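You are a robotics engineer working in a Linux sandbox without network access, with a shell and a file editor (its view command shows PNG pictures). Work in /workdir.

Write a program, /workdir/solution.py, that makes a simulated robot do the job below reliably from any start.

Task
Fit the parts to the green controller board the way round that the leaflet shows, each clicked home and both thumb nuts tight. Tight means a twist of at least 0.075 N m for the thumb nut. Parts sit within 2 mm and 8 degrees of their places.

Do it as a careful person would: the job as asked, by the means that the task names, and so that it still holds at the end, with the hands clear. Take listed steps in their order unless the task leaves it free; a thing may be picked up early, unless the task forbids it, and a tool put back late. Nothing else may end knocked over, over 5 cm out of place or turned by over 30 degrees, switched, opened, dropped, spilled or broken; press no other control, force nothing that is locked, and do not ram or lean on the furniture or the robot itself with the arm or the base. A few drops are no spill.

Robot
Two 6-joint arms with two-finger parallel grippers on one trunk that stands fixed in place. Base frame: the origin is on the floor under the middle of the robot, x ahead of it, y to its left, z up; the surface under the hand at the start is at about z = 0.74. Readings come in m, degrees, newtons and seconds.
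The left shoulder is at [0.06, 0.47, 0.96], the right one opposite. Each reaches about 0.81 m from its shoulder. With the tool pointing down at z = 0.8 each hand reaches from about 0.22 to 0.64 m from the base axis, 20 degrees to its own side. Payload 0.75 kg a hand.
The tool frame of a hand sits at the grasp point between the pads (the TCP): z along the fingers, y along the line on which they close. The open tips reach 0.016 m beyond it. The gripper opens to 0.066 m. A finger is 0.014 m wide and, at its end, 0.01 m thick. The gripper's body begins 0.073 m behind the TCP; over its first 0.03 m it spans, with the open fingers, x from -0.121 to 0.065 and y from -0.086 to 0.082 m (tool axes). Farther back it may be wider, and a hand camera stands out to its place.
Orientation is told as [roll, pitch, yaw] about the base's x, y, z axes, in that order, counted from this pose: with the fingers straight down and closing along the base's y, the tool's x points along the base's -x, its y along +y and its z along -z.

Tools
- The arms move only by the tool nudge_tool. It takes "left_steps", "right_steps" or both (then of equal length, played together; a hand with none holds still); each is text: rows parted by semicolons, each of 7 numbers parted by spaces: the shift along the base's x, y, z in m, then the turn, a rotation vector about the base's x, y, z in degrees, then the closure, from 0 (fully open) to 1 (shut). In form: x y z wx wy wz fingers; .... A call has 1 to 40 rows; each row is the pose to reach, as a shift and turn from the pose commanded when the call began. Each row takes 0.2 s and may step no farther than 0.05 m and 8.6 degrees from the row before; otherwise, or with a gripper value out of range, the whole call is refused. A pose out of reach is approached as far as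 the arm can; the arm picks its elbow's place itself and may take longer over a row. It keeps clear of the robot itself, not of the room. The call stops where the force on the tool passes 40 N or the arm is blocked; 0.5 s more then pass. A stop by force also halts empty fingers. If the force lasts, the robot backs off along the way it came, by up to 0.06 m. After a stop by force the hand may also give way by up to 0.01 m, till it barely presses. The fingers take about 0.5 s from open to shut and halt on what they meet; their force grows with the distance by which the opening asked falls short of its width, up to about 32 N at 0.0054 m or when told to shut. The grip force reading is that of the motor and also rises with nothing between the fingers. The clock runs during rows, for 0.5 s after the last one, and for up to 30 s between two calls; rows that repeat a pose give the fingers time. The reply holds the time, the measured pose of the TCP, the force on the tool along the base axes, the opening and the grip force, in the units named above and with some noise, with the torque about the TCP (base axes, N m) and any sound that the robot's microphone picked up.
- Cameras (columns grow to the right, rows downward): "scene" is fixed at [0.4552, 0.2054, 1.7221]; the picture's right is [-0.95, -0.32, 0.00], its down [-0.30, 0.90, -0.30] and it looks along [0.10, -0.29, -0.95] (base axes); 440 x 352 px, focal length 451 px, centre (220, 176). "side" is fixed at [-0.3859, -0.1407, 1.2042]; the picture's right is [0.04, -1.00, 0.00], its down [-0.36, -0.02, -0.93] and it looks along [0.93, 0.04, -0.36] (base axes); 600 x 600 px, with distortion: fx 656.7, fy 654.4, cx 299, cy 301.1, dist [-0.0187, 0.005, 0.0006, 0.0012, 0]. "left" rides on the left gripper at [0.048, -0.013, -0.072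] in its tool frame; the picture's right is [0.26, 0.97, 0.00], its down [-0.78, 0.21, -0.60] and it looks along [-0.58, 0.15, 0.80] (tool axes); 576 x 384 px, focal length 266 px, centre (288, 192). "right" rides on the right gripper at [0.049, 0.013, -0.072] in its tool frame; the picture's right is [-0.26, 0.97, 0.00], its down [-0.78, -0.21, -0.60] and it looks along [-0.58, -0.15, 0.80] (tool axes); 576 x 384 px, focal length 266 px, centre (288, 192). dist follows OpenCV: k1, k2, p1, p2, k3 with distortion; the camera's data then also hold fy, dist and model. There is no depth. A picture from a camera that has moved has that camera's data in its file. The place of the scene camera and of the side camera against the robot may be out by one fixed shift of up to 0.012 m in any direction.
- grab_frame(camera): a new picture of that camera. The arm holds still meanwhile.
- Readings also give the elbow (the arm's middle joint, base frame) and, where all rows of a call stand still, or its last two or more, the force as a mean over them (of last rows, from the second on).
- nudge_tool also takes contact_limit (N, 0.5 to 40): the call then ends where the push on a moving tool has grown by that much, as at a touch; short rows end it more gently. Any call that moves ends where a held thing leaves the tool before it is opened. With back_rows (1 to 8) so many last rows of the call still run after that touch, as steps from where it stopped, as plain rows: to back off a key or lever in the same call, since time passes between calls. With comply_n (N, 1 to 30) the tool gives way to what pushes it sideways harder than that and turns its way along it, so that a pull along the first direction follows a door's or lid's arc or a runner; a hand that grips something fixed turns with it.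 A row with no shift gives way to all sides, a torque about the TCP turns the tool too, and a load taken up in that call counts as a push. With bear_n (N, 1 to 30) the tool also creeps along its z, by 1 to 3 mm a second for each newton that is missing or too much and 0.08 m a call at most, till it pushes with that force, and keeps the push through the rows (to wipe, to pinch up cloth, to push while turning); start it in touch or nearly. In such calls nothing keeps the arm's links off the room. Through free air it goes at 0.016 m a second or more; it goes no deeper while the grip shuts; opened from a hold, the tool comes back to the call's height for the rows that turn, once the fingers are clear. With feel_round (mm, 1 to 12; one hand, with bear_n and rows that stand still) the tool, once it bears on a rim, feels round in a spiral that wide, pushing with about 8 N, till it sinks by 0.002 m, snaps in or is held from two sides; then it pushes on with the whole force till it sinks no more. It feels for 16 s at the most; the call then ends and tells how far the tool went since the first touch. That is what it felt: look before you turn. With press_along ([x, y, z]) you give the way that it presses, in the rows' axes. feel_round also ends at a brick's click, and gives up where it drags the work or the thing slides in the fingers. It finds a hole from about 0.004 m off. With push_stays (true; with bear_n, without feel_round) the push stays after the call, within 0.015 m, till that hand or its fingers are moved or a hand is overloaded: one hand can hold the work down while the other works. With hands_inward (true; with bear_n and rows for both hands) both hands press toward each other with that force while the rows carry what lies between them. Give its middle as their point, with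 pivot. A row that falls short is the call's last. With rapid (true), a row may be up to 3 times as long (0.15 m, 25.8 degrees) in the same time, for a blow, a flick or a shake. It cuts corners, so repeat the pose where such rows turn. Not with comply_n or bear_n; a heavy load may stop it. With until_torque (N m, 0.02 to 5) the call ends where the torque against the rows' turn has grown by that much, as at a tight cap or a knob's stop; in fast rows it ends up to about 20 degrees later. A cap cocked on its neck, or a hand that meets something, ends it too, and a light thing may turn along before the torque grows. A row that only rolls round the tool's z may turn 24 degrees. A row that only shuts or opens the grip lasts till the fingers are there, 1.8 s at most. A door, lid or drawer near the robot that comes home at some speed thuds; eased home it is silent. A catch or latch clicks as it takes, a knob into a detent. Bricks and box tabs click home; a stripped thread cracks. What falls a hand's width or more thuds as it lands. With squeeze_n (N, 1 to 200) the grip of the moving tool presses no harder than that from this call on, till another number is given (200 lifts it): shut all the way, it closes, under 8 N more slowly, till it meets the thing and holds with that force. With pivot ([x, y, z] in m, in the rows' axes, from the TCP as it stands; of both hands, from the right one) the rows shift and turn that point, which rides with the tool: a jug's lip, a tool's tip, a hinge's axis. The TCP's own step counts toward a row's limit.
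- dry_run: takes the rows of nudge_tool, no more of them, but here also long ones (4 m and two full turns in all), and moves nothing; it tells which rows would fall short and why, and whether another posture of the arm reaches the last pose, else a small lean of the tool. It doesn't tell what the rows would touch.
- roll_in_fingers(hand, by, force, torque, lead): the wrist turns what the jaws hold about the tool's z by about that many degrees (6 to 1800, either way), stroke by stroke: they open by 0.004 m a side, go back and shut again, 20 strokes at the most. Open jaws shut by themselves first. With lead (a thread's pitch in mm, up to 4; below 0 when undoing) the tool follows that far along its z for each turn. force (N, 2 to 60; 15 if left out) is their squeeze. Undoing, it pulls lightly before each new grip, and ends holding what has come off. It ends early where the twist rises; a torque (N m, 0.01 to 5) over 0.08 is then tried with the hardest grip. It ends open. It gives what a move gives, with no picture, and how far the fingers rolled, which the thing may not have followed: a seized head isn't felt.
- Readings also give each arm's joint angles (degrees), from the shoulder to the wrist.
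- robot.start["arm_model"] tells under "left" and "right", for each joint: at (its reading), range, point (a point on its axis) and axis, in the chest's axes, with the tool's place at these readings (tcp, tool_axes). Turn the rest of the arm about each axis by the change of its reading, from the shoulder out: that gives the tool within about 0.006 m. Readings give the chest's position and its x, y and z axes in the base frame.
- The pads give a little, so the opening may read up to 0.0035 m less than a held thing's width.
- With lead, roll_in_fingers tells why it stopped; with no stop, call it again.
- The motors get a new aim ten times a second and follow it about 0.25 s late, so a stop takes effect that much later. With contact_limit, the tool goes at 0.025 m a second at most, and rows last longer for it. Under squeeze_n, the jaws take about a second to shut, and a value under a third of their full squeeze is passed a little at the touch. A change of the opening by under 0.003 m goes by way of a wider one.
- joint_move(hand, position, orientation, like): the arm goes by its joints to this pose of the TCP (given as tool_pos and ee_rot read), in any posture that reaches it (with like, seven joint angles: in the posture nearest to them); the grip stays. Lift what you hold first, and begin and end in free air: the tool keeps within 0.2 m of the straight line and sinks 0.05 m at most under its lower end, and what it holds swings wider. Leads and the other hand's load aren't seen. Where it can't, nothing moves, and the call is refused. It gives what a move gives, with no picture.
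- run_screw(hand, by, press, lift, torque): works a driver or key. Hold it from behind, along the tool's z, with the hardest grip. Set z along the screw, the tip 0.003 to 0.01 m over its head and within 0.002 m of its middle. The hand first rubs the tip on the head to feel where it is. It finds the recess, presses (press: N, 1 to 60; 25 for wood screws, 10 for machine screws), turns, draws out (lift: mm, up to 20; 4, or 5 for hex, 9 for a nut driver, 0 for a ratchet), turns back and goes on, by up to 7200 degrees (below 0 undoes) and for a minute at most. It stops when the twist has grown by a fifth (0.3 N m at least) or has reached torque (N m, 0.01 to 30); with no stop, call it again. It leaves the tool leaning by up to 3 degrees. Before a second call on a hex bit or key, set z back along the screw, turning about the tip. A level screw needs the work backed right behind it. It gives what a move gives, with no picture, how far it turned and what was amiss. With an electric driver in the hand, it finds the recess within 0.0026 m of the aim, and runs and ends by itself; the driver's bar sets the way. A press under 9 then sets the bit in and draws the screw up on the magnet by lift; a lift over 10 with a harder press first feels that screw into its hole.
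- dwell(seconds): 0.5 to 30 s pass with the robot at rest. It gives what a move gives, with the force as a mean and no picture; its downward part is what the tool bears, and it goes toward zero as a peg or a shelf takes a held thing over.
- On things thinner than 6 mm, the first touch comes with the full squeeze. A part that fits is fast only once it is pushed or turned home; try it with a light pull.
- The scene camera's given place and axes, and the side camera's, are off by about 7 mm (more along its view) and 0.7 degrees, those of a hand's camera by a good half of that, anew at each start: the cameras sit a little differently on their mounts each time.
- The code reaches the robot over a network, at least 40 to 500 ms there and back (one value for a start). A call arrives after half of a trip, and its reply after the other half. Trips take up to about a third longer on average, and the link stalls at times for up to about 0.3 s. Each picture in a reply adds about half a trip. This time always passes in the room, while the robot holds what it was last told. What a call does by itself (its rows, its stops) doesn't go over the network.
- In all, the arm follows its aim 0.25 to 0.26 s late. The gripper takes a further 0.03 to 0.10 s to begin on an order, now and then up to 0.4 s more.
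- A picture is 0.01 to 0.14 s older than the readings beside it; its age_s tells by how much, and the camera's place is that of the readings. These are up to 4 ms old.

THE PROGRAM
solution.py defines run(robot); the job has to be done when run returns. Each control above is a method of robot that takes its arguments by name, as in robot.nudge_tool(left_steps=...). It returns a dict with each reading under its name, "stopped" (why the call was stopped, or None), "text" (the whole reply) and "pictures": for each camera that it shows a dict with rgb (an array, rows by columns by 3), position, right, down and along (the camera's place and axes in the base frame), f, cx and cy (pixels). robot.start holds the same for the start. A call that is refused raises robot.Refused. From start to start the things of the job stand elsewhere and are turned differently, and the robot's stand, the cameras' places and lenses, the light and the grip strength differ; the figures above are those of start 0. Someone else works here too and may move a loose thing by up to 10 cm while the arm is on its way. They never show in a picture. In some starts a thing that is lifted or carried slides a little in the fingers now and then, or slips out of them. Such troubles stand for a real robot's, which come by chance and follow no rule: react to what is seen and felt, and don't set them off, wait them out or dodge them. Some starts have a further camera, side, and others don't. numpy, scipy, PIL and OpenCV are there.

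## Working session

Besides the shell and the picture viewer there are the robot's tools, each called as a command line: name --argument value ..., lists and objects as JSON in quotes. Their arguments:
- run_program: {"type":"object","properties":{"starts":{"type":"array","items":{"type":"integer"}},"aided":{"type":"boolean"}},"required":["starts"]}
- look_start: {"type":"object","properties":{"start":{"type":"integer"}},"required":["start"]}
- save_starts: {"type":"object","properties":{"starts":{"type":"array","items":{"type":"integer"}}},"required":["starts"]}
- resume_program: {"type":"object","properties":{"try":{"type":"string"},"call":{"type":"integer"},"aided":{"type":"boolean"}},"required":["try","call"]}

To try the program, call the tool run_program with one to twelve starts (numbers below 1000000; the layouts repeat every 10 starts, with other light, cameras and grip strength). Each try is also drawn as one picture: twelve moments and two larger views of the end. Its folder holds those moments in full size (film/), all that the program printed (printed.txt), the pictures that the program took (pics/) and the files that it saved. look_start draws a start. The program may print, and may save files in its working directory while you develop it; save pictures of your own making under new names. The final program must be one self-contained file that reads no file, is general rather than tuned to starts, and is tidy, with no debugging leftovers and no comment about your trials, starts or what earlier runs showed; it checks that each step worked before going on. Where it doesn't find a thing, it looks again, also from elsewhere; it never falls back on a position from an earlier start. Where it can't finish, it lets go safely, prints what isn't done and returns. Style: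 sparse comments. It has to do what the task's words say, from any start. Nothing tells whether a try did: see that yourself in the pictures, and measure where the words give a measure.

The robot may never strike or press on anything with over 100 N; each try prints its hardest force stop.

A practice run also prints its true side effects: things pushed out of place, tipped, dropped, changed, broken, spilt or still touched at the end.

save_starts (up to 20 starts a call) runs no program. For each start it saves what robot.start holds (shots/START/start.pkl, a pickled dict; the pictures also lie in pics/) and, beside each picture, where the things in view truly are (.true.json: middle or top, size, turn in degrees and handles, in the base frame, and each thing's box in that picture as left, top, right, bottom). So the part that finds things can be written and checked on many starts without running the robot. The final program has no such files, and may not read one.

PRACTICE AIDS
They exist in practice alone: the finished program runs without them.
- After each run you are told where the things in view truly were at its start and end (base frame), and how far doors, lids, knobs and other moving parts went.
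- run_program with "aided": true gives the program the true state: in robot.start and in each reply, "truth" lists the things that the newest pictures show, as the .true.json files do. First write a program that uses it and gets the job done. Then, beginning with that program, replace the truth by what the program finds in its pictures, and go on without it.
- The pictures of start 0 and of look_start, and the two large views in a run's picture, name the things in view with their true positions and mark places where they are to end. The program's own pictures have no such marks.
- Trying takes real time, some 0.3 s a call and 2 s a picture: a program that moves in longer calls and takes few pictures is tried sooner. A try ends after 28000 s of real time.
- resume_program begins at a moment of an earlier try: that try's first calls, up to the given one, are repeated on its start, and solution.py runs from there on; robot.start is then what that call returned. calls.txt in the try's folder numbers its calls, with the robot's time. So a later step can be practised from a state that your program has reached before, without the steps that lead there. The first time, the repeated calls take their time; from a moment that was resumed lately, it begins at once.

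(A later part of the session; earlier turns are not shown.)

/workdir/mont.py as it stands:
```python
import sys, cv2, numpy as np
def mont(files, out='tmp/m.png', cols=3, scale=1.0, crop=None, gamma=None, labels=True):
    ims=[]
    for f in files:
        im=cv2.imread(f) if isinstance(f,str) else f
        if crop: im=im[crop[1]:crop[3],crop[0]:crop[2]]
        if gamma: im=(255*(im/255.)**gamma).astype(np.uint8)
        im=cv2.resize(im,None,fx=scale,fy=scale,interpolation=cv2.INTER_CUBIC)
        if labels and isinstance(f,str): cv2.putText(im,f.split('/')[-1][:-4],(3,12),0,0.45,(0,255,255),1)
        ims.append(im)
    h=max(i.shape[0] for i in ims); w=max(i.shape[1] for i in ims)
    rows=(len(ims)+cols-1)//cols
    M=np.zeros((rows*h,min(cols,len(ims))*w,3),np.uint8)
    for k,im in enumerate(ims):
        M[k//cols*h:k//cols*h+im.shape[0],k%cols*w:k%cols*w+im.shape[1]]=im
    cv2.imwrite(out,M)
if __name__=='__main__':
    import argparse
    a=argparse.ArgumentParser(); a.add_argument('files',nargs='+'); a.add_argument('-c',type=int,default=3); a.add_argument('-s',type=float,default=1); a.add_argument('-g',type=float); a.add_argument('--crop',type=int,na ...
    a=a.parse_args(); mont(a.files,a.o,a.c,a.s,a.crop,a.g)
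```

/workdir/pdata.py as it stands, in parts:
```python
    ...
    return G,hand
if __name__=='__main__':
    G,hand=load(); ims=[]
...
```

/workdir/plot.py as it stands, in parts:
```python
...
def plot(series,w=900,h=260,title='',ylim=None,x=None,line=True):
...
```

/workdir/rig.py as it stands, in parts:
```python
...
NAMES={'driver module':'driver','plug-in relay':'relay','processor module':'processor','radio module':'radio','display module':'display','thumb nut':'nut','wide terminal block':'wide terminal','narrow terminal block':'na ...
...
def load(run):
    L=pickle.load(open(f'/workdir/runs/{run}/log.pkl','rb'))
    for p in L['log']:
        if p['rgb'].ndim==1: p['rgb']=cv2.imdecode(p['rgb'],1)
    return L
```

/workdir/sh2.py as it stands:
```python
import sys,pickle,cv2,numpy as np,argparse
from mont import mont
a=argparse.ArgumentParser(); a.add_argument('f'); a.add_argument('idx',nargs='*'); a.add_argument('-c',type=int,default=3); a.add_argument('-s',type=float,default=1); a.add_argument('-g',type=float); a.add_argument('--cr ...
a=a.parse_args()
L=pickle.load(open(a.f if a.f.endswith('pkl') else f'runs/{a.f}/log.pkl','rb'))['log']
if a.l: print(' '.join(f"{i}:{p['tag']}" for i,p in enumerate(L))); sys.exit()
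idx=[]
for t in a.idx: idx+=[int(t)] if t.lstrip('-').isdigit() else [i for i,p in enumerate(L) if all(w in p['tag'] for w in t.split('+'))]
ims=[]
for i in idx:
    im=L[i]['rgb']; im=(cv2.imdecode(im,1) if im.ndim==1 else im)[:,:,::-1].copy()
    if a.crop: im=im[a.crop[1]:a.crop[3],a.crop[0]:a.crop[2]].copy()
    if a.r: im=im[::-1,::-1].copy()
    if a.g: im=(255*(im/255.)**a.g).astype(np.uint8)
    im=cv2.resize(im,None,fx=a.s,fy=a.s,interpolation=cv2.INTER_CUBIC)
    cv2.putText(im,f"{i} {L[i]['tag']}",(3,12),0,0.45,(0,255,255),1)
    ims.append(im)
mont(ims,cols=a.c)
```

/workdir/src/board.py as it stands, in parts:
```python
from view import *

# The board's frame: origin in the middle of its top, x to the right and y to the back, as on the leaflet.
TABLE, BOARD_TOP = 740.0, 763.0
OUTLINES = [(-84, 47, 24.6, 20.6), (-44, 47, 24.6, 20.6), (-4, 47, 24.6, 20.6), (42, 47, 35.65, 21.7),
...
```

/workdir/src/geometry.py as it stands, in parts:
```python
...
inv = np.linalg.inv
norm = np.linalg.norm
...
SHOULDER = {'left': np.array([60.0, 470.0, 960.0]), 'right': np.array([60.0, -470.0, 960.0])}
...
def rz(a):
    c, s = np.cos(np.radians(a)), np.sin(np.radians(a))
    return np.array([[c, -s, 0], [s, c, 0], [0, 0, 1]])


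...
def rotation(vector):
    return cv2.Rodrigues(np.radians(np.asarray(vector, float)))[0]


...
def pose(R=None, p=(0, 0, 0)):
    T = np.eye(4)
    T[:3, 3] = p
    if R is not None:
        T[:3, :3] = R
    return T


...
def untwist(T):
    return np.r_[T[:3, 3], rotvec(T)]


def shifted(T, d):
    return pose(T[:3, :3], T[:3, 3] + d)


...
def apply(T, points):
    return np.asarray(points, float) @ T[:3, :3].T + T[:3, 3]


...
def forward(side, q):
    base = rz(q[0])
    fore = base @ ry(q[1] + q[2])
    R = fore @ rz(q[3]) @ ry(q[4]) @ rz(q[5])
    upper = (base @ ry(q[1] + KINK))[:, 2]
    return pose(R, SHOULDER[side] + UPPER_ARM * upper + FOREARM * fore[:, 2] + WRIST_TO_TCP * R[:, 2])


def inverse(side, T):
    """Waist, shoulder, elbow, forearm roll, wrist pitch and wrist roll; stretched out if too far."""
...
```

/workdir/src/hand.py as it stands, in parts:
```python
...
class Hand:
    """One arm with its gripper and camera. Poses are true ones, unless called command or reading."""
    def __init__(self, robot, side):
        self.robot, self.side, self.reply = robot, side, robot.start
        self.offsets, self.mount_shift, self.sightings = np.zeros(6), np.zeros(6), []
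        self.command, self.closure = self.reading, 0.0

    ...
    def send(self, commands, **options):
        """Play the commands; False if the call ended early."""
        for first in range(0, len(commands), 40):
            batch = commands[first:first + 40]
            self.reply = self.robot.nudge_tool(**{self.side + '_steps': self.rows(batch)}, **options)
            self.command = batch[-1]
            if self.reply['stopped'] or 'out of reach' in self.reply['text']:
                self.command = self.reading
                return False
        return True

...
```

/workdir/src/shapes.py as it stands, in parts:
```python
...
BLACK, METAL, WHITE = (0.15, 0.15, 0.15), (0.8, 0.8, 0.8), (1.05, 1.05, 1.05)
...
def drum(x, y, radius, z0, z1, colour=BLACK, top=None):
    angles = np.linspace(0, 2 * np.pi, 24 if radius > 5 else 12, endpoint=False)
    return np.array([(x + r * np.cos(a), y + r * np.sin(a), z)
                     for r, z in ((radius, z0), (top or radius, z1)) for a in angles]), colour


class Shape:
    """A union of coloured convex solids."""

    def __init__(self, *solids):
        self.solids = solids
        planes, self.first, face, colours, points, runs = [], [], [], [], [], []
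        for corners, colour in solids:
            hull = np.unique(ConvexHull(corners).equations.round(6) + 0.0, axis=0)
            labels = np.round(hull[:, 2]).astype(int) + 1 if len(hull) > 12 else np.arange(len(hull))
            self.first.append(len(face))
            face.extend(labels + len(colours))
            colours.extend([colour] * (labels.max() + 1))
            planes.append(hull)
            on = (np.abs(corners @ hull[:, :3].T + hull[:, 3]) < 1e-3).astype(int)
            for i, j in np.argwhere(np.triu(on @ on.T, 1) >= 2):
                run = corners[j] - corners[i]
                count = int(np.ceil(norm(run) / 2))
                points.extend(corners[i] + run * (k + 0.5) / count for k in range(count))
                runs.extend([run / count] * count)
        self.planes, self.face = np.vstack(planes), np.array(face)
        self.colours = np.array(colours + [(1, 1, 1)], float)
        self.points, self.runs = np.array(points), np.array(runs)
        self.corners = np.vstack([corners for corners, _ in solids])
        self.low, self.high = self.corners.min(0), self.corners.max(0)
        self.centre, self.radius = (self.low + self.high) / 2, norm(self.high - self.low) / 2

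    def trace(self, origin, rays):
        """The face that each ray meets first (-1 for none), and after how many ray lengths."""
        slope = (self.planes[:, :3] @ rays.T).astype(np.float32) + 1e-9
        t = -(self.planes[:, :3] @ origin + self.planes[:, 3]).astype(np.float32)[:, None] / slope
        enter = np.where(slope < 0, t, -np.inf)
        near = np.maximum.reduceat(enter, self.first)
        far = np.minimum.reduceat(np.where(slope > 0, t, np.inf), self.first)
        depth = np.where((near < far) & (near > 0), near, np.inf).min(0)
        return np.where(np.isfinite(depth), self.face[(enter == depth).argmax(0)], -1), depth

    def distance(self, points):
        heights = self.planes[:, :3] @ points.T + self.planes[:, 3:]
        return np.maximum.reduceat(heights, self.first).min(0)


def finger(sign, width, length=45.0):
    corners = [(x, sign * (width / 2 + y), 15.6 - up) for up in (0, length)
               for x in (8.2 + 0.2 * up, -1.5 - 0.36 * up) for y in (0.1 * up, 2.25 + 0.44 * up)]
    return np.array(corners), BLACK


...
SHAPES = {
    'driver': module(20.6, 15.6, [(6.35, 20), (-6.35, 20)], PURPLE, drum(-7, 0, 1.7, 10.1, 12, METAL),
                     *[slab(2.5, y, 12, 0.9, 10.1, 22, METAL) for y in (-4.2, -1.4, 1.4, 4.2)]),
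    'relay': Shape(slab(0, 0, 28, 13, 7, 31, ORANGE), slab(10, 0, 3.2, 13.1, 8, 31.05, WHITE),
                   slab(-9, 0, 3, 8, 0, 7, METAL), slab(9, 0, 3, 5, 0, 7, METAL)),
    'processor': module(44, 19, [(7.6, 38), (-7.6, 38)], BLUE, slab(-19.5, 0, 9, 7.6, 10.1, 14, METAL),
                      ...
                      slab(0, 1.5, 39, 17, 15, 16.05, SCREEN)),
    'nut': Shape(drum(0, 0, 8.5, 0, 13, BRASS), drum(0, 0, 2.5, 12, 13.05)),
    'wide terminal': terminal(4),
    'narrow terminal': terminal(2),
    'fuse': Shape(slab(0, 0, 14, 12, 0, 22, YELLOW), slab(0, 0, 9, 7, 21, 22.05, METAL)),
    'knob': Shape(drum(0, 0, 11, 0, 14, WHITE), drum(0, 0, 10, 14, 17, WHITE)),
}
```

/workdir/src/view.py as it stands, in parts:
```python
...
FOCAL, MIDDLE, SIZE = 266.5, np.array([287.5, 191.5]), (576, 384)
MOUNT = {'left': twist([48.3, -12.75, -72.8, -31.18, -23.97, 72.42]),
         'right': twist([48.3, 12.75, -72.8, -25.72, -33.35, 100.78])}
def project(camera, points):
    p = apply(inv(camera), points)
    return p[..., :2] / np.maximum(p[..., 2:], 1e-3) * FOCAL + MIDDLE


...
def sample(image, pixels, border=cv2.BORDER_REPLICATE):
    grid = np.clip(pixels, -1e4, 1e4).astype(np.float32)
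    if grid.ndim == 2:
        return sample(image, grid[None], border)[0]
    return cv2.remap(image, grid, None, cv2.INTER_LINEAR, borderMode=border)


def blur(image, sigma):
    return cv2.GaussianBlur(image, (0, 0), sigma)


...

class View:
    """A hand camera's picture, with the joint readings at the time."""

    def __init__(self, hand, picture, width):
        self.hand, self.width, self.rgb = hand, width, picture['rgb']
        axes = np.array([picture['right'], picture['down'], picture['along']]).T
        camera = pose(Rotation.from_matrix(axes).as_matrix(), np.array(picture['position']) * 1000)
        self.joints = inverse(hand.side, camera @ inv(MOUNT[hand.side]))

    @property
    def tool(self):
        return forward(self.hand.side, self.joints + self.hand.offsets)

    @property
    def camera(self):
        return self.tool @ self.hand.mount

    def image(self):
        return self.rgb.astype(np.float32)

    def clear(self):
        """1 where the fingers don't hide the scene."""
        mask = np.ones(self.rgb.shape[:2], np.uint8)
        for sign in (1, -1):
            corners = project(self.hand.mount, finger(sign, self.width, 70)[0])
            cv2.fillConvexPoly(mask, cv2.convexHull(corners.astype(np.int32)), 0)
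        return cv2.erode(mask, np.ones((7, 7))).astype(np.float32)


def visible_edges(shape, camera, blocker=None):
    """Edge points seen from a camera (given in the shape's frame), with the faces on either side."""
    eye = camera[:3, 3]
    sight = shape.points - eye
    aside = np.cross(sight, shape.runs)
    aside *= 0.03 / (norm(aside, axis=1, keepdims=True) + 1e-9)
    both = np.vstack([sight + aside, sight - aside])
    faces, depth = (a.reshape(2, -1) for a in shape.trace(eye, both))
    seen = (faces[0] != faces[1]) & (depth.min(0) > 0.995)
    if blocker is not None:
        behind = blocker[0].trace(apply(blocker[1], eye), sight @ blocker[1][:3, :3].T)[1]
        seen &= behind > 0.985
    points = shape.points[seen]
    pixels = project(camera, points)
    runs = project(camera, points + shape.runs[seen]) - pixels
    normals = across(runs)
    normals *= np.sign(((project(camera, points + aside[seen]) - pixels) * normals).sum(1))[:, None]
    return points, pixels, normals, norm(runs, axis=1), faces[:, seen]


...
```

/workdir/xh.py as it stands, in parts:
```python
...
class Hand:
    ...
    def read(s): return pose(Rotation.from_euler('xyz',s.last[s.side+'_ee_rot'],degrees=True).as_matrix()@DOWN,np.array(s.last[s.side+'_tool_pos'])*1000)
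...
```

View /workdir/tmp/m.png

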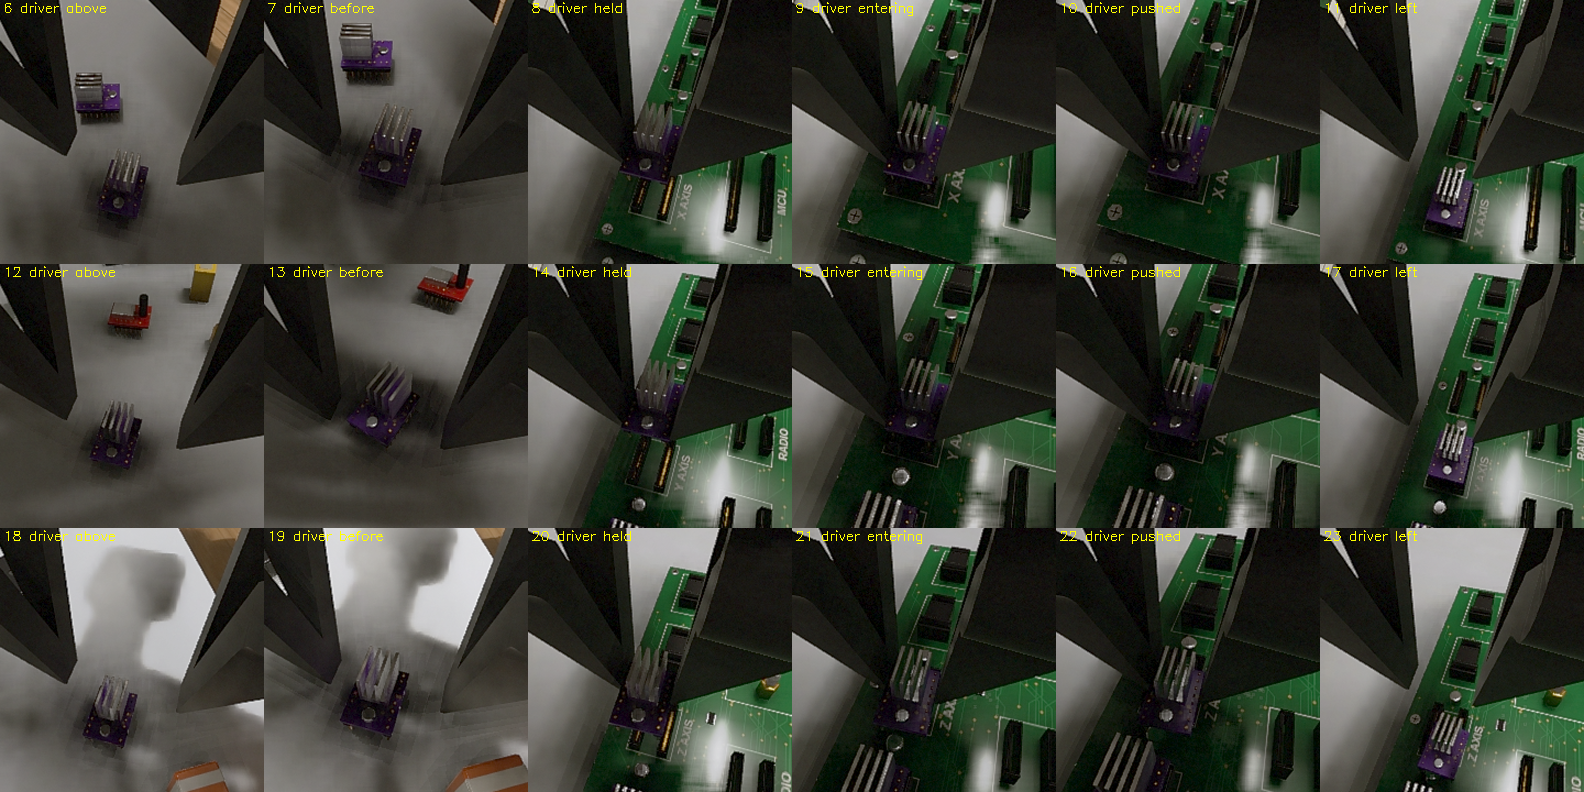

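```bash
cd /workdir; python sh2.py 011_start4 relay radio display wide narrow fuse knob -c 6 -s 1.1 -g 0.6 -r --crop 170 70 410 270
```

```text
(no output)
```

View /workdir/tmp/m.png

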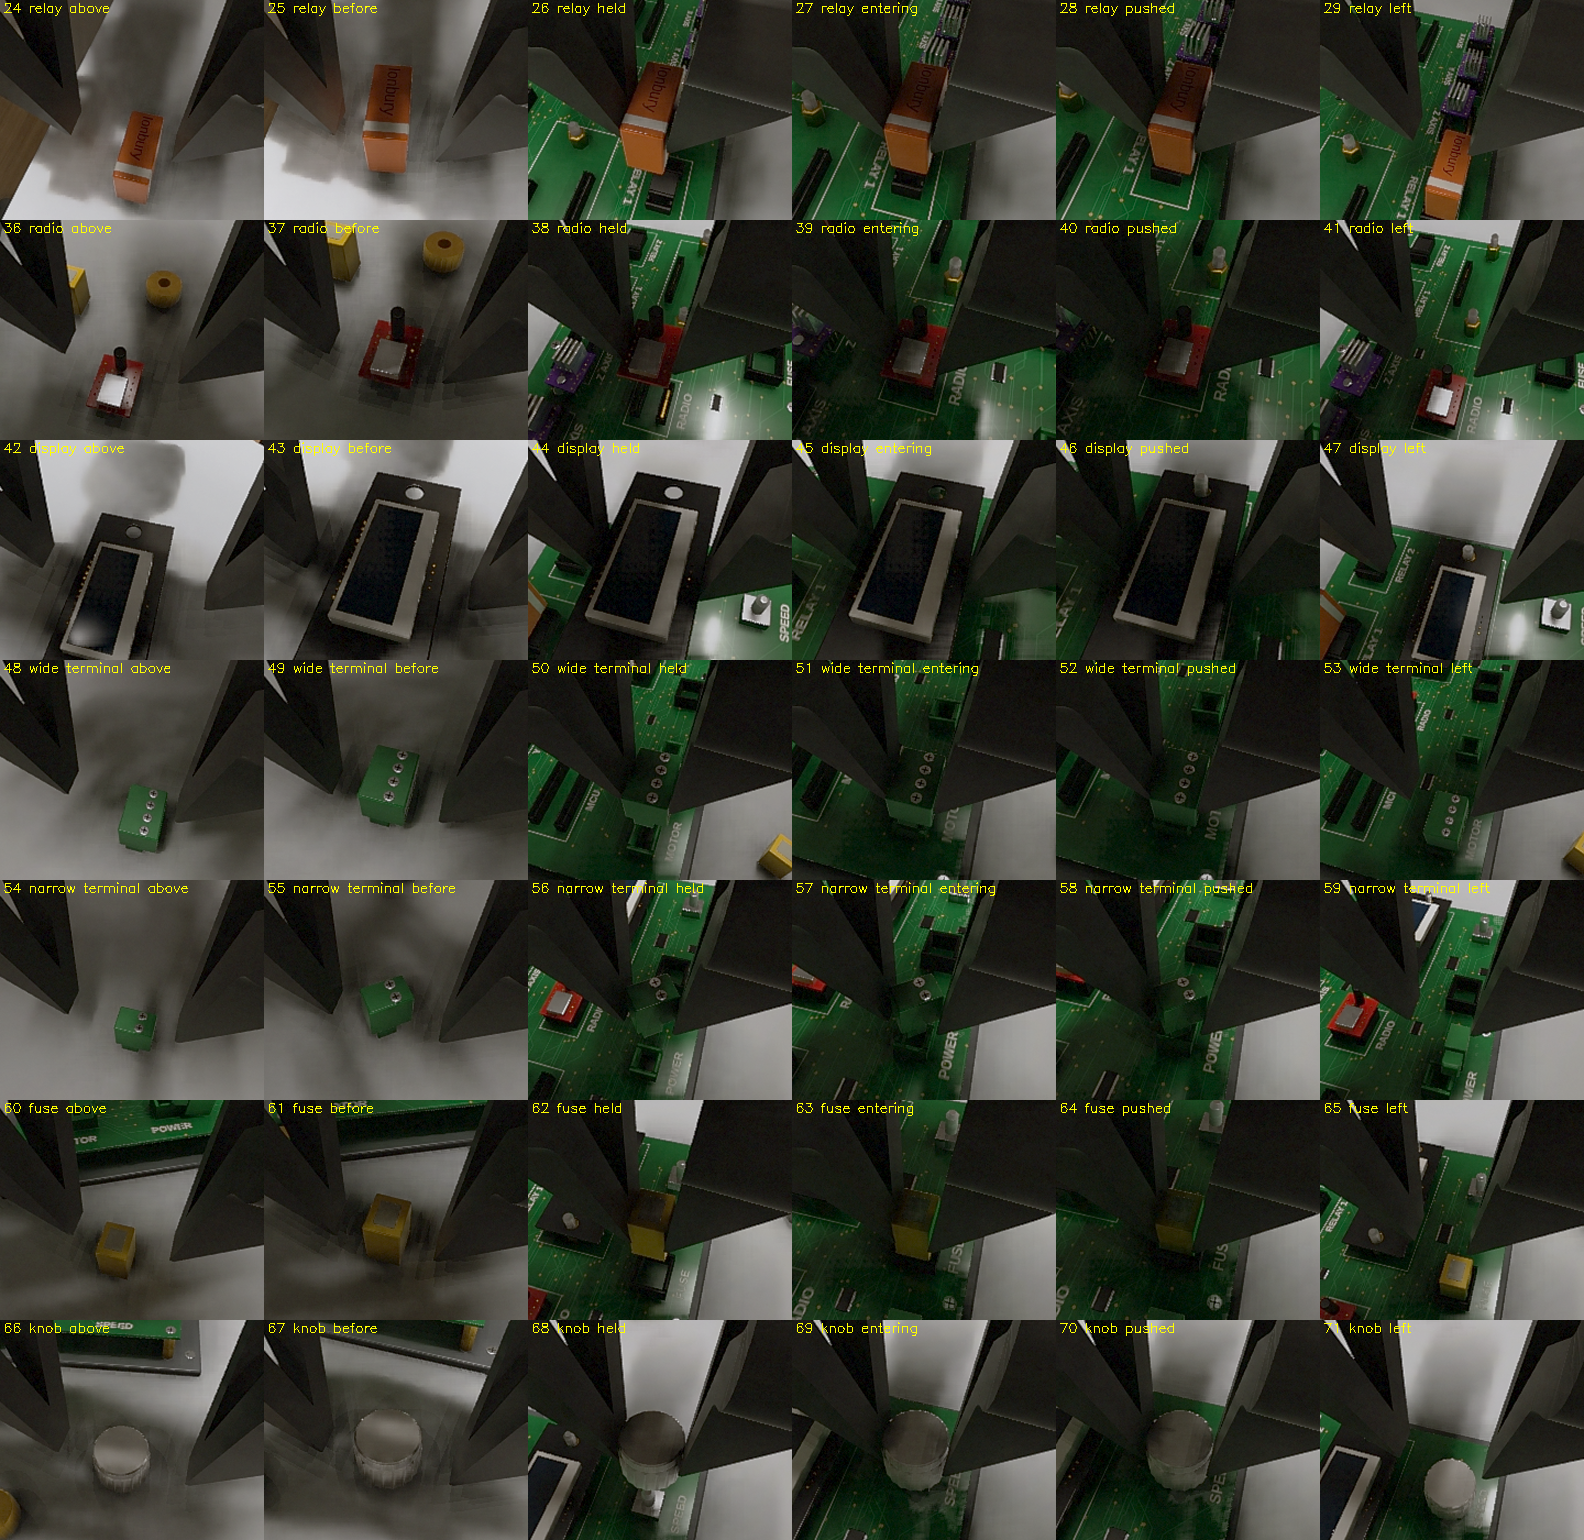

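```bash
cd /workdir
cat > src/match.py <<'E'
from view import *

OPPONENT = np.array([[0.71, -0.71, 0], [0.41, 0.41, -0.82]], np.float32).T


def features(rgb):
    """Hue and edge direction, which both change little with the light."""
    tint = rgb @ OPPONENT / (rgb.mean(2, keepdims=True) + 0.12)
    logs = np.log(rgb + 0.08)
    gx, gy = (cv2.Sobel(logs, cv2.CV_32F, *order, scale=1 / 8) for order in ((1, 0), (0, 1)))
    xx, yy, xy = ((a * b).sum(2) for a, b in ((gx, gx), (gy, gy), (gx, gy)))
    edges = np.dstack([xx - yy, 2 * xy]) / (xx + yy + EDGE_FLOOR)[..., None]
    return np.dstack([tint * 0.9 / np.sqrt(0.3 + (tint ** 2).sum(2, keepdims=True)), edges * EDGE_WEIGHT])


EDGE_FLOOR, EDGE_WEIGHT = 0.008, 0.7


class Patch:
    """A piece of a picture round a point, as a camera turned towards that point would show it."""

    def __init__(self, view, camera, centre, radius, cell):
        ahead = centre - camera[:3, 3]
        self.distance = norm(ahead)
        right = np.cross(camera[:3, 1], ahead)
        right /= norm(right)
        ahead = ahead / self.distance
        self.frame = pose(np.array([right, np.cross(ahead, right), ahead]).T, camera[:3, 3])
        self.cell = max(cell, 0.8 * self.distance / FOCAL)
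        self.half = int(radius / self.cell) + 3
        self.ticks = np.arange(-self.half, self.half + 1) * self.cell / self.distance
        u, v = np.meshgrid(self.ticks, self.ticks)
        pixels = project(camera, apply(self.frame, np.dstack([u, v, np.ones_like(u)])))
        soft = 0.5 * self.cell * FOCAL / self.distance
        self.rgb = sample(blur(view.image(), soft), pixels) / view.white
        self.usable = sample(view.clear(), pixels, cv2.BORDER_CONSTANT)[..., None]
        self.rgb /= np.percentile(self.rgb.mean(2), 60) + 1e-3
        self.features = features(blur(self.rgb, 0.5)) * self.usable

    def draw(self, shape, T):
        """The shape's picture, and the row and column of its corner."""
        place = inv(self.frame) @ T
        corners = apply(place, shape.corners)
        cells = corners[:, 1::-1] / corners[:, 2:] * self.distance / self.cell + self.half
        low, high = np.floor(cells.min(0)).astype(int) - 3, np.ceil(cells.max(0)).astype(int) + 4
        v, u = ((np.arange(a, b, 0.5, dtype=np.float32) - 0.25 - self.half) * self.cell / self.distance
                for a, b in zip(low, high))
        return blur(cv2.resize(shape.draw(place, u, v), None, fx=0.5, fy=0.5, interpolation=cv2.INTER_AREA), 0.75), low

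    def scores(self, shape, T, reach):
        """How well the shape matches for each shift of up to reach cells."""
        picture, corner = self.draw(shape, T)
        wanted = features(picture)
        size = (wanted.shape[1] + 2 * reach, wanted.shape[0] + 2 * reach)
        shift = np.float32([[1, 0, reach - corner[1]], [0, 1, reach - corner[0]]])
        seen, usable = (cv2.warpAffine(image, shift, size, flags=cv2.INTER_NEAREST)
                        for image in (self.features, self.usable))
        energy = cv2.matchTemplate(usable, (wanted ** 2).sum(2), cv2.TM_CCORR)
        return (2 * cv2.matchTemplate(seen, wanted, cv2.TM_CCORR) - 0.6 * energy) * self.cell ** 2, energy * self.cell ** 2

    def cells(self, points):
        p = apply(inv(self.frame), points)
        return p[..., :2] / p[..., 2:] * self.distance / self.cell


def score_shifts(shape, T, patches, shifts):
    """The match for each shift of the shape, summed over the patches."""
    total = 0
    centre = apply(T, shape.centre)
    for patch in patches:
        moves = patch.cells(centre + shifts) - patch.cells(centre)
        reach = int(np.abs(moves).max()) + 3
        scores, energy = patch.scores(shape, T, reach)
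        total = total + cv2.remap(scores, (moves + reach).astype(np.float32), None, cv2.INTER_CUBIC)
    return total / len(patches)


def level_grid(reach, step):
    ticks = np.arange(-reach, reach + step / 2, step)
    x, y = np.meshgrid(ticks, ticks)
    return np.dstack([x, y, 0 * x])


def turned(T, centre, turn):
    return pose(None, centre) @ pose(rotation(turn)) @ pose(None, -centre) @ T


def best_shift(shape, T, patches, shifts):
    scores = score_shifts(shape, T, patches, shifts)
    best = np.unravel_index(scores.argmax(), scores.shape)
    return scores[best], shifted(T, shifts[best])


def best_turn(shape, T, patches, shifts, axis, angles):
    centre = apply(T, shape.centre)
    return [best_shift(shape, turned(T, centre, np.multiply(axis, angle)), patches, shifts) for angle in angles]


def refine(shape, T, patches, shifts, axis=(0, 0, 1), steps=(8, 4)):
    for step in steps if shape.period else ():
        trials = best_turn(shape, T, patches, shifts, axis, (-step, 0, step))
        a, b, c = (score for score, _ in trials)
        turn = step * np.clip((c - a) / max(2 * (2 * b - a - c), 1e-6), -1.2, 1.2)
        T = best_turn(shape, trials[1][1], patches, shifts, axis, [turn])[0][1]
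    return best_shift(shape, T, patches, shifts)


def search(shape, T, views, reach):
    """The poses on its level near T that match best, each with its score."""
    centre = apply(T, shape.centre)
    cell = shape.radius / 22
    patches = [Patch(view, view.camera, centre, shape.radius + reach, cell) for view in views]
    angles = np.arange(0, shape.period or 1, 12)
    trials = best_turn(shape, T, patches, level_grid(reach, cell), (0, 0, 1), angles)
    scores = np.array([score for score, _ in trials])
    peaks = [i for i in np.argsort(-scores) if scores[i] >= max(np.roll(scores, 1)[i], np.roll(scores, -1)[i])]
    patches = [Patch(view, view.camera, apply(trials[peaks[0]][1], shape.centre), shape.radius + 4,
                     shape.radius / 45) for view in views]
    return sorted((refine(shape, trials[i][1], patches, level_grid(2.5, 0.1)) for i in peaks[:3]),
                  key=lambda found: -found[0])
E
python - <<'E'
s=open('/workdir/src/shapes.py').read()
a=s.index('class Shape:'); b=s.index('def finger(')
s=s[:a]+'''class Shape:
    """A union of coloured convex solids that looks the same after a turn by period (0: by any turn)."""

    def __init__(self, *solids, period=360):
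        self.period = period
        self.solids = [(corners, np.unique(ConvexHull(corners).equations.round(6) + 0.0, axis=0), np.array(colour))
                       for corners, colour in solids]
        self.corners = np.vstack([corners for corners, _ in solids])
        self.low, self.high = self.corners.min(0), self.corners.max(0)
        self.centre, self.radius = (self.low + self.high) / 2, norm(self.high - self.low) / 2

    def draw(self, T, u, v):
        """What the rays (u, v, 1) from the origin see of the shape at T, before white."""
        picture = np.ones((len(v), len(u), 3), np.float32)
        nearest = np.zeros(picture.shape[:2], np.float32)
        for corners, planes, colour in self.solids:
            p = apply(T, corners)
            rows, cols = (slice(*np.searchsorted(ticks, [flat.min(), flat.max()]))
                          for ticks, flat in ((v, p[:, 1] / p[:, 2]), (u, p[:, 0] / p[:, 2])))
            seen = planes @ inv(T)
            a, b, c = (-seen[:, :3] / (seen[:, 3:] + 1e-9)).astype(np.float32).T[..., None, None]
            closeness = a * u[cols] + (b * v[rows, None] + c)
            front = seen[:, 3] > 0
            entry = closeness[front].min(0)
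            hit = entry > np.maximum(closeness[~front].max(0), nearest[rows, cols])
            shade = 0.8 + planes[front, :3] @ (0.06, 0.03, 0.2)
            picture[rows, cols][hit] = shade[closeness[front].argmin(0)[hit], None] * colour
            nearest[rows, cols][hit] = entry[hit]
        return picture

    def distance(self, points):
        return np.min([(planes[:, :3] @ points.T + planes[:, 3:]).max(0) for _, planes, _ in self.solids], 0)


'''+s[b:]
s=s.replace("drum(0, 0, 2.5, 12, 13.05)),","drum(0, 0, 2.5, 12, 13.05), period=0),").replace("21, 22.05, METAL)),","21, 22.05, METAL), period=180),").replace("14, 17, WHITE)),","14, 17, WHITE), period=0),")
open('/workdir/src/shapes.py','w').write(s)
s=open('/workdir/src/view.py').read()
s=s[:s.index('def visible_edges')].rstrip()+'\n'
s=s.replace("""        self.joints = inverse(hand.side, camera @ inv(MOUNT[hand.side]))
""","""        self.joints = inverse(hand.side, camera @ inv(MOUNT[hand.side]))
        self.white = white_of(self.rgb)
""")
s=s.replace('''class View:''','''def white_of(rgb):
    """The commonest of the pale tints in a picture."""
    pixels = cv2.resize(rgb, None, fx=0.125, fy=0.125, interpolation=cv2.INTER_AREA).reshape(-1, 3) + 1.0
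    tints = pixels / pixels.mean(1, keepdims=True)
    weights = np.minimum(pixels.mean(1), 80) ** 2 * (pixels.max(1) < 250) + 1e-6
    white = np.ones(3)
    for spread in (0.25, 0.15, 0.1, 0.07, 0.05):
        white = np.average(tints, 0, weights * np.exp(-0.5 * (norm(tints - white, axis=1) / spread) ** 2) + 1e-30)
    return white.astype(np.float32)


class View:''')
open('/workdir/src/view.py','w').write(s)
s=open('/workdir/src/board.py').read().replace('from view import','from match import').replace('740.0, 763.0','740.0, 762.5')
open('/workdir/src/board.py','w').write(s)
E
cat > vis.py <<'E'
"""offline helpers"""
from rig import *
from hand import *
from mont import mont
class H:
    def __init__(s,side,off,d): s.side=side; s.offsets=np.array(off,float); s.mount_shift=np.array(d,float); s.sightings=[]
    mount=Hand.mount
def table_pose(t):
    sh=SHAPES[NAMES[t['name']]]; R=rz(t['yaw']); p=np.array(t['centre'])*1000-R@sh.centre; p[2]=740; return pose(R,p)
def view_of(p,hand=None): return View(hand or H(p['cam'],p['offsets'],p['mount_shift']),p,p.get('w',66))
def overlay(shape,T,view,camera=None,size=200,label='',both=False,extra=3):
    camera=view.camera if camera is None else camera
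    P=Patch(view,camera,apply(T,shape.centre),shape.radius+extra,0.1); n=len(P.ticks)
    im=cv2.resize(P.rgb,(size,size),interpolation=cv2.INTER_CUBIC).clip(0); im=(255*(im/max(1.3,np.percentile(im,99))).clip(0,1)**0.7).astype(np.uint8)
    t=((np.arange(size)+.5)/size*n-.5-P.half).astype(np.float32)*P.cell/P.distance
    d=shape.draw(inv(P.frame)@T,t,t); e=(np.abs(d-np.roll(d,1,0)).sum(2)+np.abs(d-np.roll(d,1,1)).sum(2))>0.035
    o=im.copy(); o[e]=(o[e]*0.45+np.array([140,140,0])).astype(np.uint8)
    out=np.hstack([im,o]) if both else o
    out=np.ascontiguousarray(out[::-1,::-1,::-1]); cv2.putText(out,label,(3,12),0,0.4,(0,0,255),1); return out
E
cat > tmp/m1.py <<'E'
import sys; sys.path.insert(0,'/workdir')
from vis import *
L=load('011_start4'); ims=[]
S=pickle.load(open('shots/4/start.pkl','rb'))
for p in L['log']:
    if not p['tag'].endswith(('above','before')): continue
    name=p['tag'].rsplit(' ',1)[0]; v=view_of(p); sh=SHAPES[name]
    ts=[t for t in p['truth'] if NAMES.get(t['name'])==name]
    if not ts: continue
    t=min(ts,key=lambda t:norm(np.array(t['centre'])*1000-v.tool[:3,3])); P=table_pose(t)
    P=turned(P,SHOULDER['left'],(0,0,0.7))
    t0=time.time(); r=search(sh,shifted(P,(3,-4,0)),[v],10); dt=time.time()-t0
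    print('%-24s %.2fs'%(p['tag'],dt),' '.join('%6.1f %s'%(s,untwist(inv(P)@T)[[0,1,5]].round(1)) for s,T in r))
    ims.append(overlay(sh,r[0][1],v,label=p['tag'],both=True))
mont(ims,cols=4)
E
python tmp/m1.py
```

```text
driver above             0.46s   80.3 [-0.1  0.8 -0.4]   34.7 [ -0.1   0.7 179.3]  -34.8 [-11.    3.3 -91. ]
driver before            0.47s   63.4 [0.1 0.9 0.4]   33.9 [  0.    0.9 180. ]  -45.1 [-11.2   3.4 -93.6]
driver above             0.45s   93.2 [1.2 0.7 0.1]   43.4 [   1.1    0.7 -179.4]  -10.5 [ -1.3   4.1 105.6]
driver before            0.49s  108.5 [ 0.9  1.1 -0.5]   56.9 [   0.9    1.2 -179.7]   20.6 [-2.5  3.5 93.6]
driver above             0.49s   66.7 [-0.1 -0.3  0. ]   36.1 [   0.1   -0.5 -180. ]  -25.9 [ -3.1   1.9 -88.1]
driver before            0.50s   71.5 [ 0.1 -0.3 -0.6]   36.0 [ -0.   -0.3 179.6]  -20.1 [ -3.2   1.8 -88.4]
relay above              0.38s  512.7 [-0.8  0.3  0.1]  423.5 [ -0.9   0.3 179.5]  281.3 [ -7.8  -7.1 -86.4]
relay before             0.35s  539.9 [-0.4  0.4  0.4]  466.7 [  -0.3    0.4 -179.7]  292.4 [-7.5 -1.5 93.4]
processor above          0.46s  473.5 [ 0.9 -1.5  0. ]  334.0 [  0.6  -1.6 179.6]   50.5 [-8.5  5.9 90.1]
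processor before         0.35s  510.0 [ 1.1 -1.5 -0.5]  373.5 [  0.7  -1.5 178.9]
radio above              0.40s  220.5 [ 0.5  0.9 -1. ]  123.0 [ -0.    0.8 178.8]   70.4 [-2.5  3.  88.3]
radio before             0.45s  282.7 [ 0.9  1.2 -0.5]  191.7 [  0.7   1.1 179.7]  109.0 [ -1.7  -1.3 -91. ]
display above            0.43s  421.0 [ 0.4 -0.2 -0.4]  209.3 [  0.8   2.2 177.9] -348.0 [ -2.   17.1 -92.1]
display before           0.46s  400.3 [ 0.9 -0.2 -0. ]  199.1 [  1.   -0.6 179.2] -156.7 [ -3.1  16.1 -88.7]
wide terminal above      0.66s  282.4 [-0.9 -0.9  0.6]  203.0 [  -0.8   -4.9 -179.1]  139.9 [  -0.5   -1.9 -131.9]
wide terminal before     0.63s  327.1 [-1.  -0.6  0.2]  242.0 [  -0.7   -4.6 -179.8]  200.0 [-4.8 -4.9 85.9]
narrow terminal above    0.41s  176.9 [ 0.2 -0.9  0. ]  136.0 [   0.2   -4.8 -179.6]  100.1 [   2.3   -3.8 -114.2]
narrow terminal before   0.44s  202.8 [ 0.2 -0.7  0.6]  161.2 [   0.1   -4.6 -179. ]  124.9 [ -1.5  -3.7 115. ]
fuse above               0.21s  256.8 [ 0.3  0.  -1. ]  215.0 [ 1.   0.8 88.8]
fuse before              0.32s  256.2 [-0.8 -0.2 -1.6]  218.9 [-0.9 -1.2 84.4]
knob above               0.05s   18.5 [ 0.2 -0.4  0. ]
knob before              0.03s   19.1 [-3.8 -2.9  0. ]
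```

View /workdir/tmp/m.png

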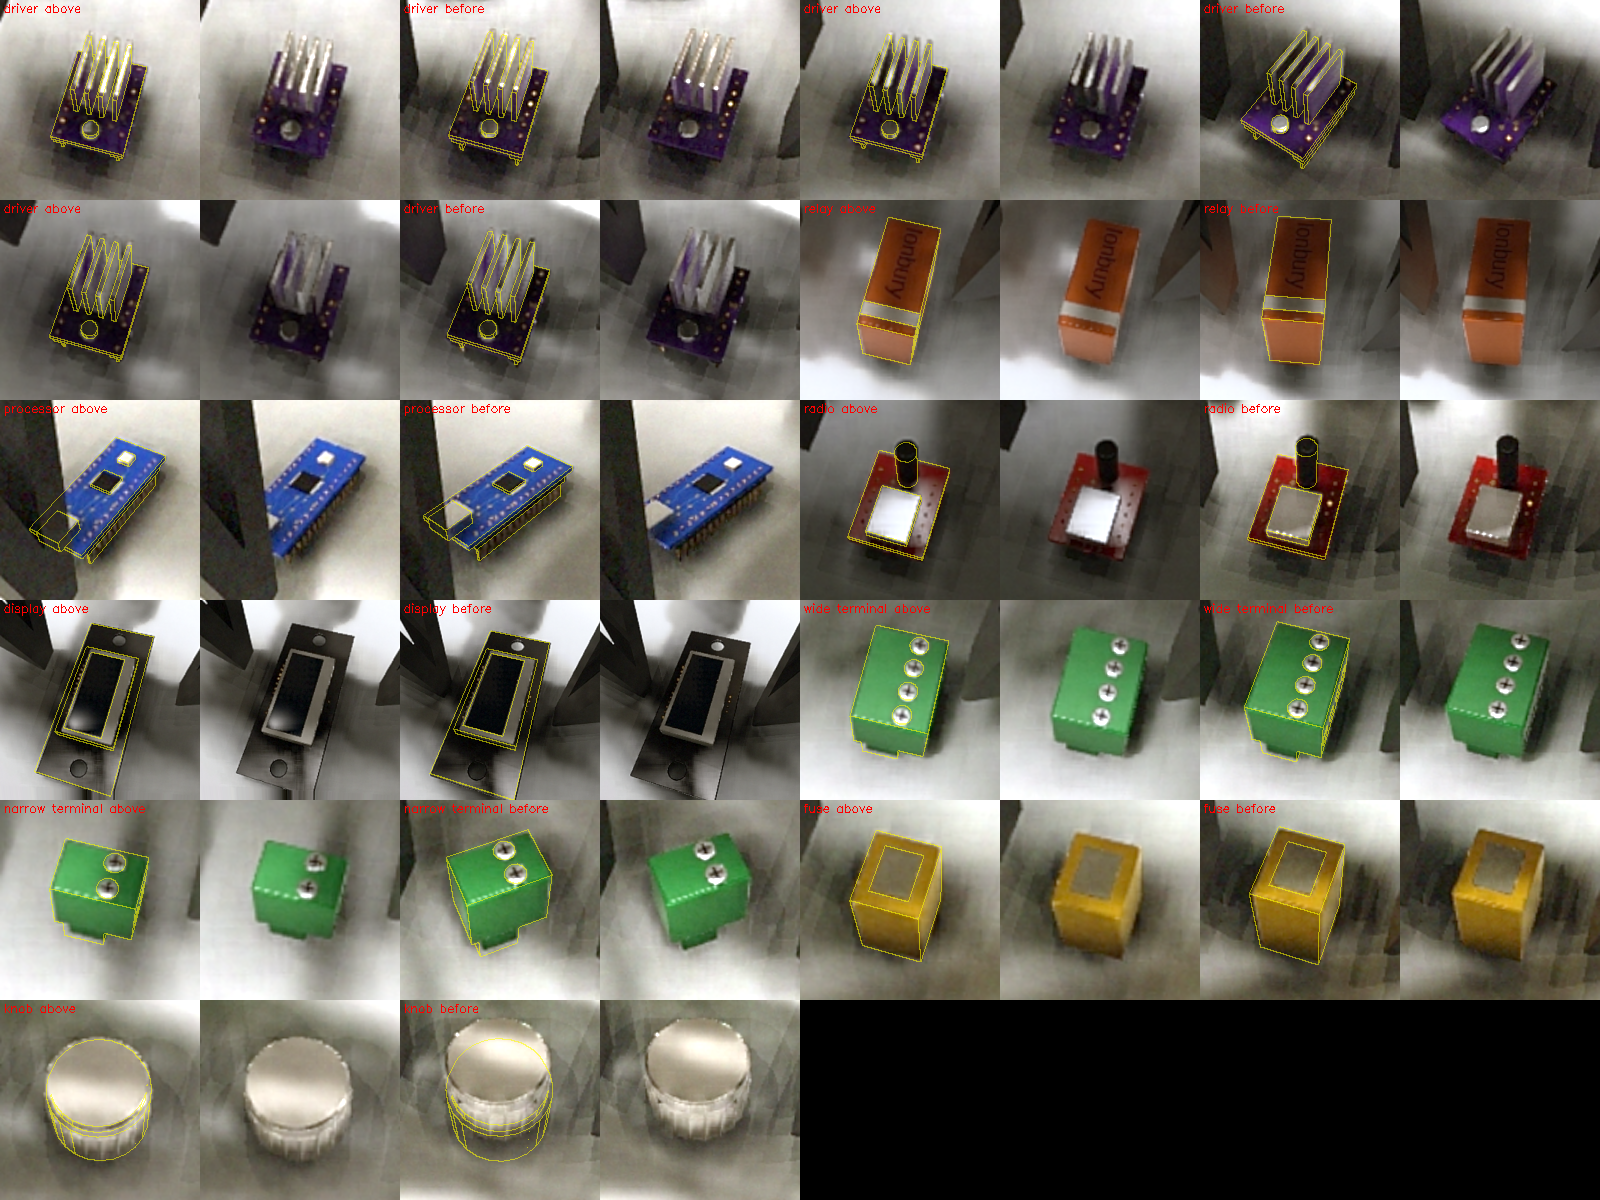

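```bash
cd /workdir; cat > tmp/fr.py <<'E'
import sys; sys.path.insert(0,'/workdir')
from vis import *
def trace(run,side):
    C=[c for c in load(run)['calls'] if c['name']=='nudge_tool' and side+'_steps' in c['args']]; out=[]
    for c in C:
        rows=np.array([r.split() for r in c['args'][side+'_steps'].split(';')],float); B=c['before'][side]
        cmd=[inverse(side,pose(rotation(r[3:6])@B[:3,:3],B[:3,3]+r[:3]*1000)) for r in rows]
        h=Hand.__new__(Hand); h.side=side; h.reply=c['reply']
        out.append(dict(tag=c['tag'],c0=inverse(side,B),c=cmd[-1],rows=len(rows),q=h.joints,f=h.force,t=c['reply']['clock']))
    return out
if __name__=='__main__':
    T=trace('011_start4','left')
    import matplotlib; matplotlib.use('Agg'); import matplotlib.pyplot as plt
    fig,ax=plt.subplots(2,3,figsize=(15,8))
    for j,a in enumerate(ax.ravel()):
        for p,n in zip(T,T[1:]):
            if n['f'][2]>6: continue
            dq=n['q'][j]-p['q'][j]; e=n['q'][j]-n['c'][j]
            r=norm((forward('left',n['q'])[:3,3]-SHOULDER['left'])[:2])
            a.scatter(np.arcsinh(dq/0.2),e,c=[r],vmin=250,vmax=620,cmap='jet',s=10)
        a.set_title(str(j)); a.grid()
    plt.tight_layout(); plt.savefig('tmp/m.png',dpi=90)
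E
python tmp/fr.py 2>&1 | tail -3; cat plot.py
```

```text
    import matplotlib; matplotlib.use('Agg'); import matplotlib.pyplot as plt
    ^^^^^^^^^^^^^^^^^
ModuleNotFoundError: No module named 'matplotlib'
import numpy as np, cv2
COL=[(255,0,0),(0,160,0),(0,0,255),(200,150,0),(200,0,200),(0,150,220),(0,0,0),(120,120,120)]
def plot(series,w=900,h=260,title='',ylim=None,x=None,line=True):
    im=np.full((h,w,3),255,np.uint8); S=[np.asarray(s,float) for s in series]
    lo,hi=ylim or (min(np.nanmin(s) for s in S),max(np.nanmax(s) for s in S)); hi+=1e-9
    X=[np.arange(len(s)) for s in S] if x is None else [np.asarray(a,float) for a in x]
    x0,x1=min(a.min() for a in X),max(a.max() for a in X)+1e-9
    fy=lambda v:int(h-14-(v-lo)/(hi-lo)*(h-30)); fx=lambda v:int(45+(v-x0)/(x1-x0)*(w-55))
    def ticks(a,b):
        st=10**np.floor(np.log10((b-a)/2)); st*=[1,2,5][0 if (b-a)/st<8 else 1 if (b-a)/st<14 else 2]; return np.arange(np.ceil(a/st)*st,b,st)
    for t in ticks(lo,hi): cv2.line(im,(40,fy(t)),(w,fy(t)),(225,225,225)); cv2.putText(im,'%.3g'%round(t,8),(0,fy(t)+4),0,0.38,(0,0,0))
    for t in ticks(x0,x1): cv2.line(im,(fx(t),0),(fx(t),h-12),(235,235,235)); cv2.putText(im,'%.4g'%round(t,8),(fx(t)-8,h-2),0,0.38,(0,0,0))
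    for k,(s,a) in enumerate(zip(S,X)):
        P=[(fx(u),fy(v)) for u,v in zip(a,s) if np.isfinite(v)]
        if line: cv2.polylines(im,[np.array(P)],False,COL[k%8],1,cv2.LINE_AA)
        for p in P: cv2.circle(im,p,2,COL[k%8],-1)
    cv2.putText(im,title,(50,12),0,0.45,(0,0,0)); return im
```

```bash
cd /workdir; python - <<'E'
s=open('tmp/fr.py').read()
s=s[:s.index("if __name__")]+'''if __name__=='__main__':
    from plot import plot
    side=sys.argv[2]; T=trace(sys.argv[1],side); ims=[]
    for j in range(6):
        X=[[],[],[]];Y=[[],[],[]]
        for p,n in zip(T,T[1:]):
            if n['f'][2]>6: continue
            r=norm((forward(side,n['q'])[:3,3]-SHOULDER[side])[:2]); k=0 if r<400 else 1 if r<520 else 2
            X[k].append(np.arcsinh((n['q'][j]-p['q'][j])/0.2)); Y[k].append(n['q'][j]-n['c'][j])
        ims.append(plot([y for y in Y if y],x=[x for x in X if x],line=False,w=520,h=330,title='joint %d: meas-cmd vs asinh(dq/0.2)'%j))
    mont(ims,cols=3)
'''
open('tmp/fr.py','w').write(s)
E
python tmp/fr.py 011_start4 left
```

```text
(no output)
```

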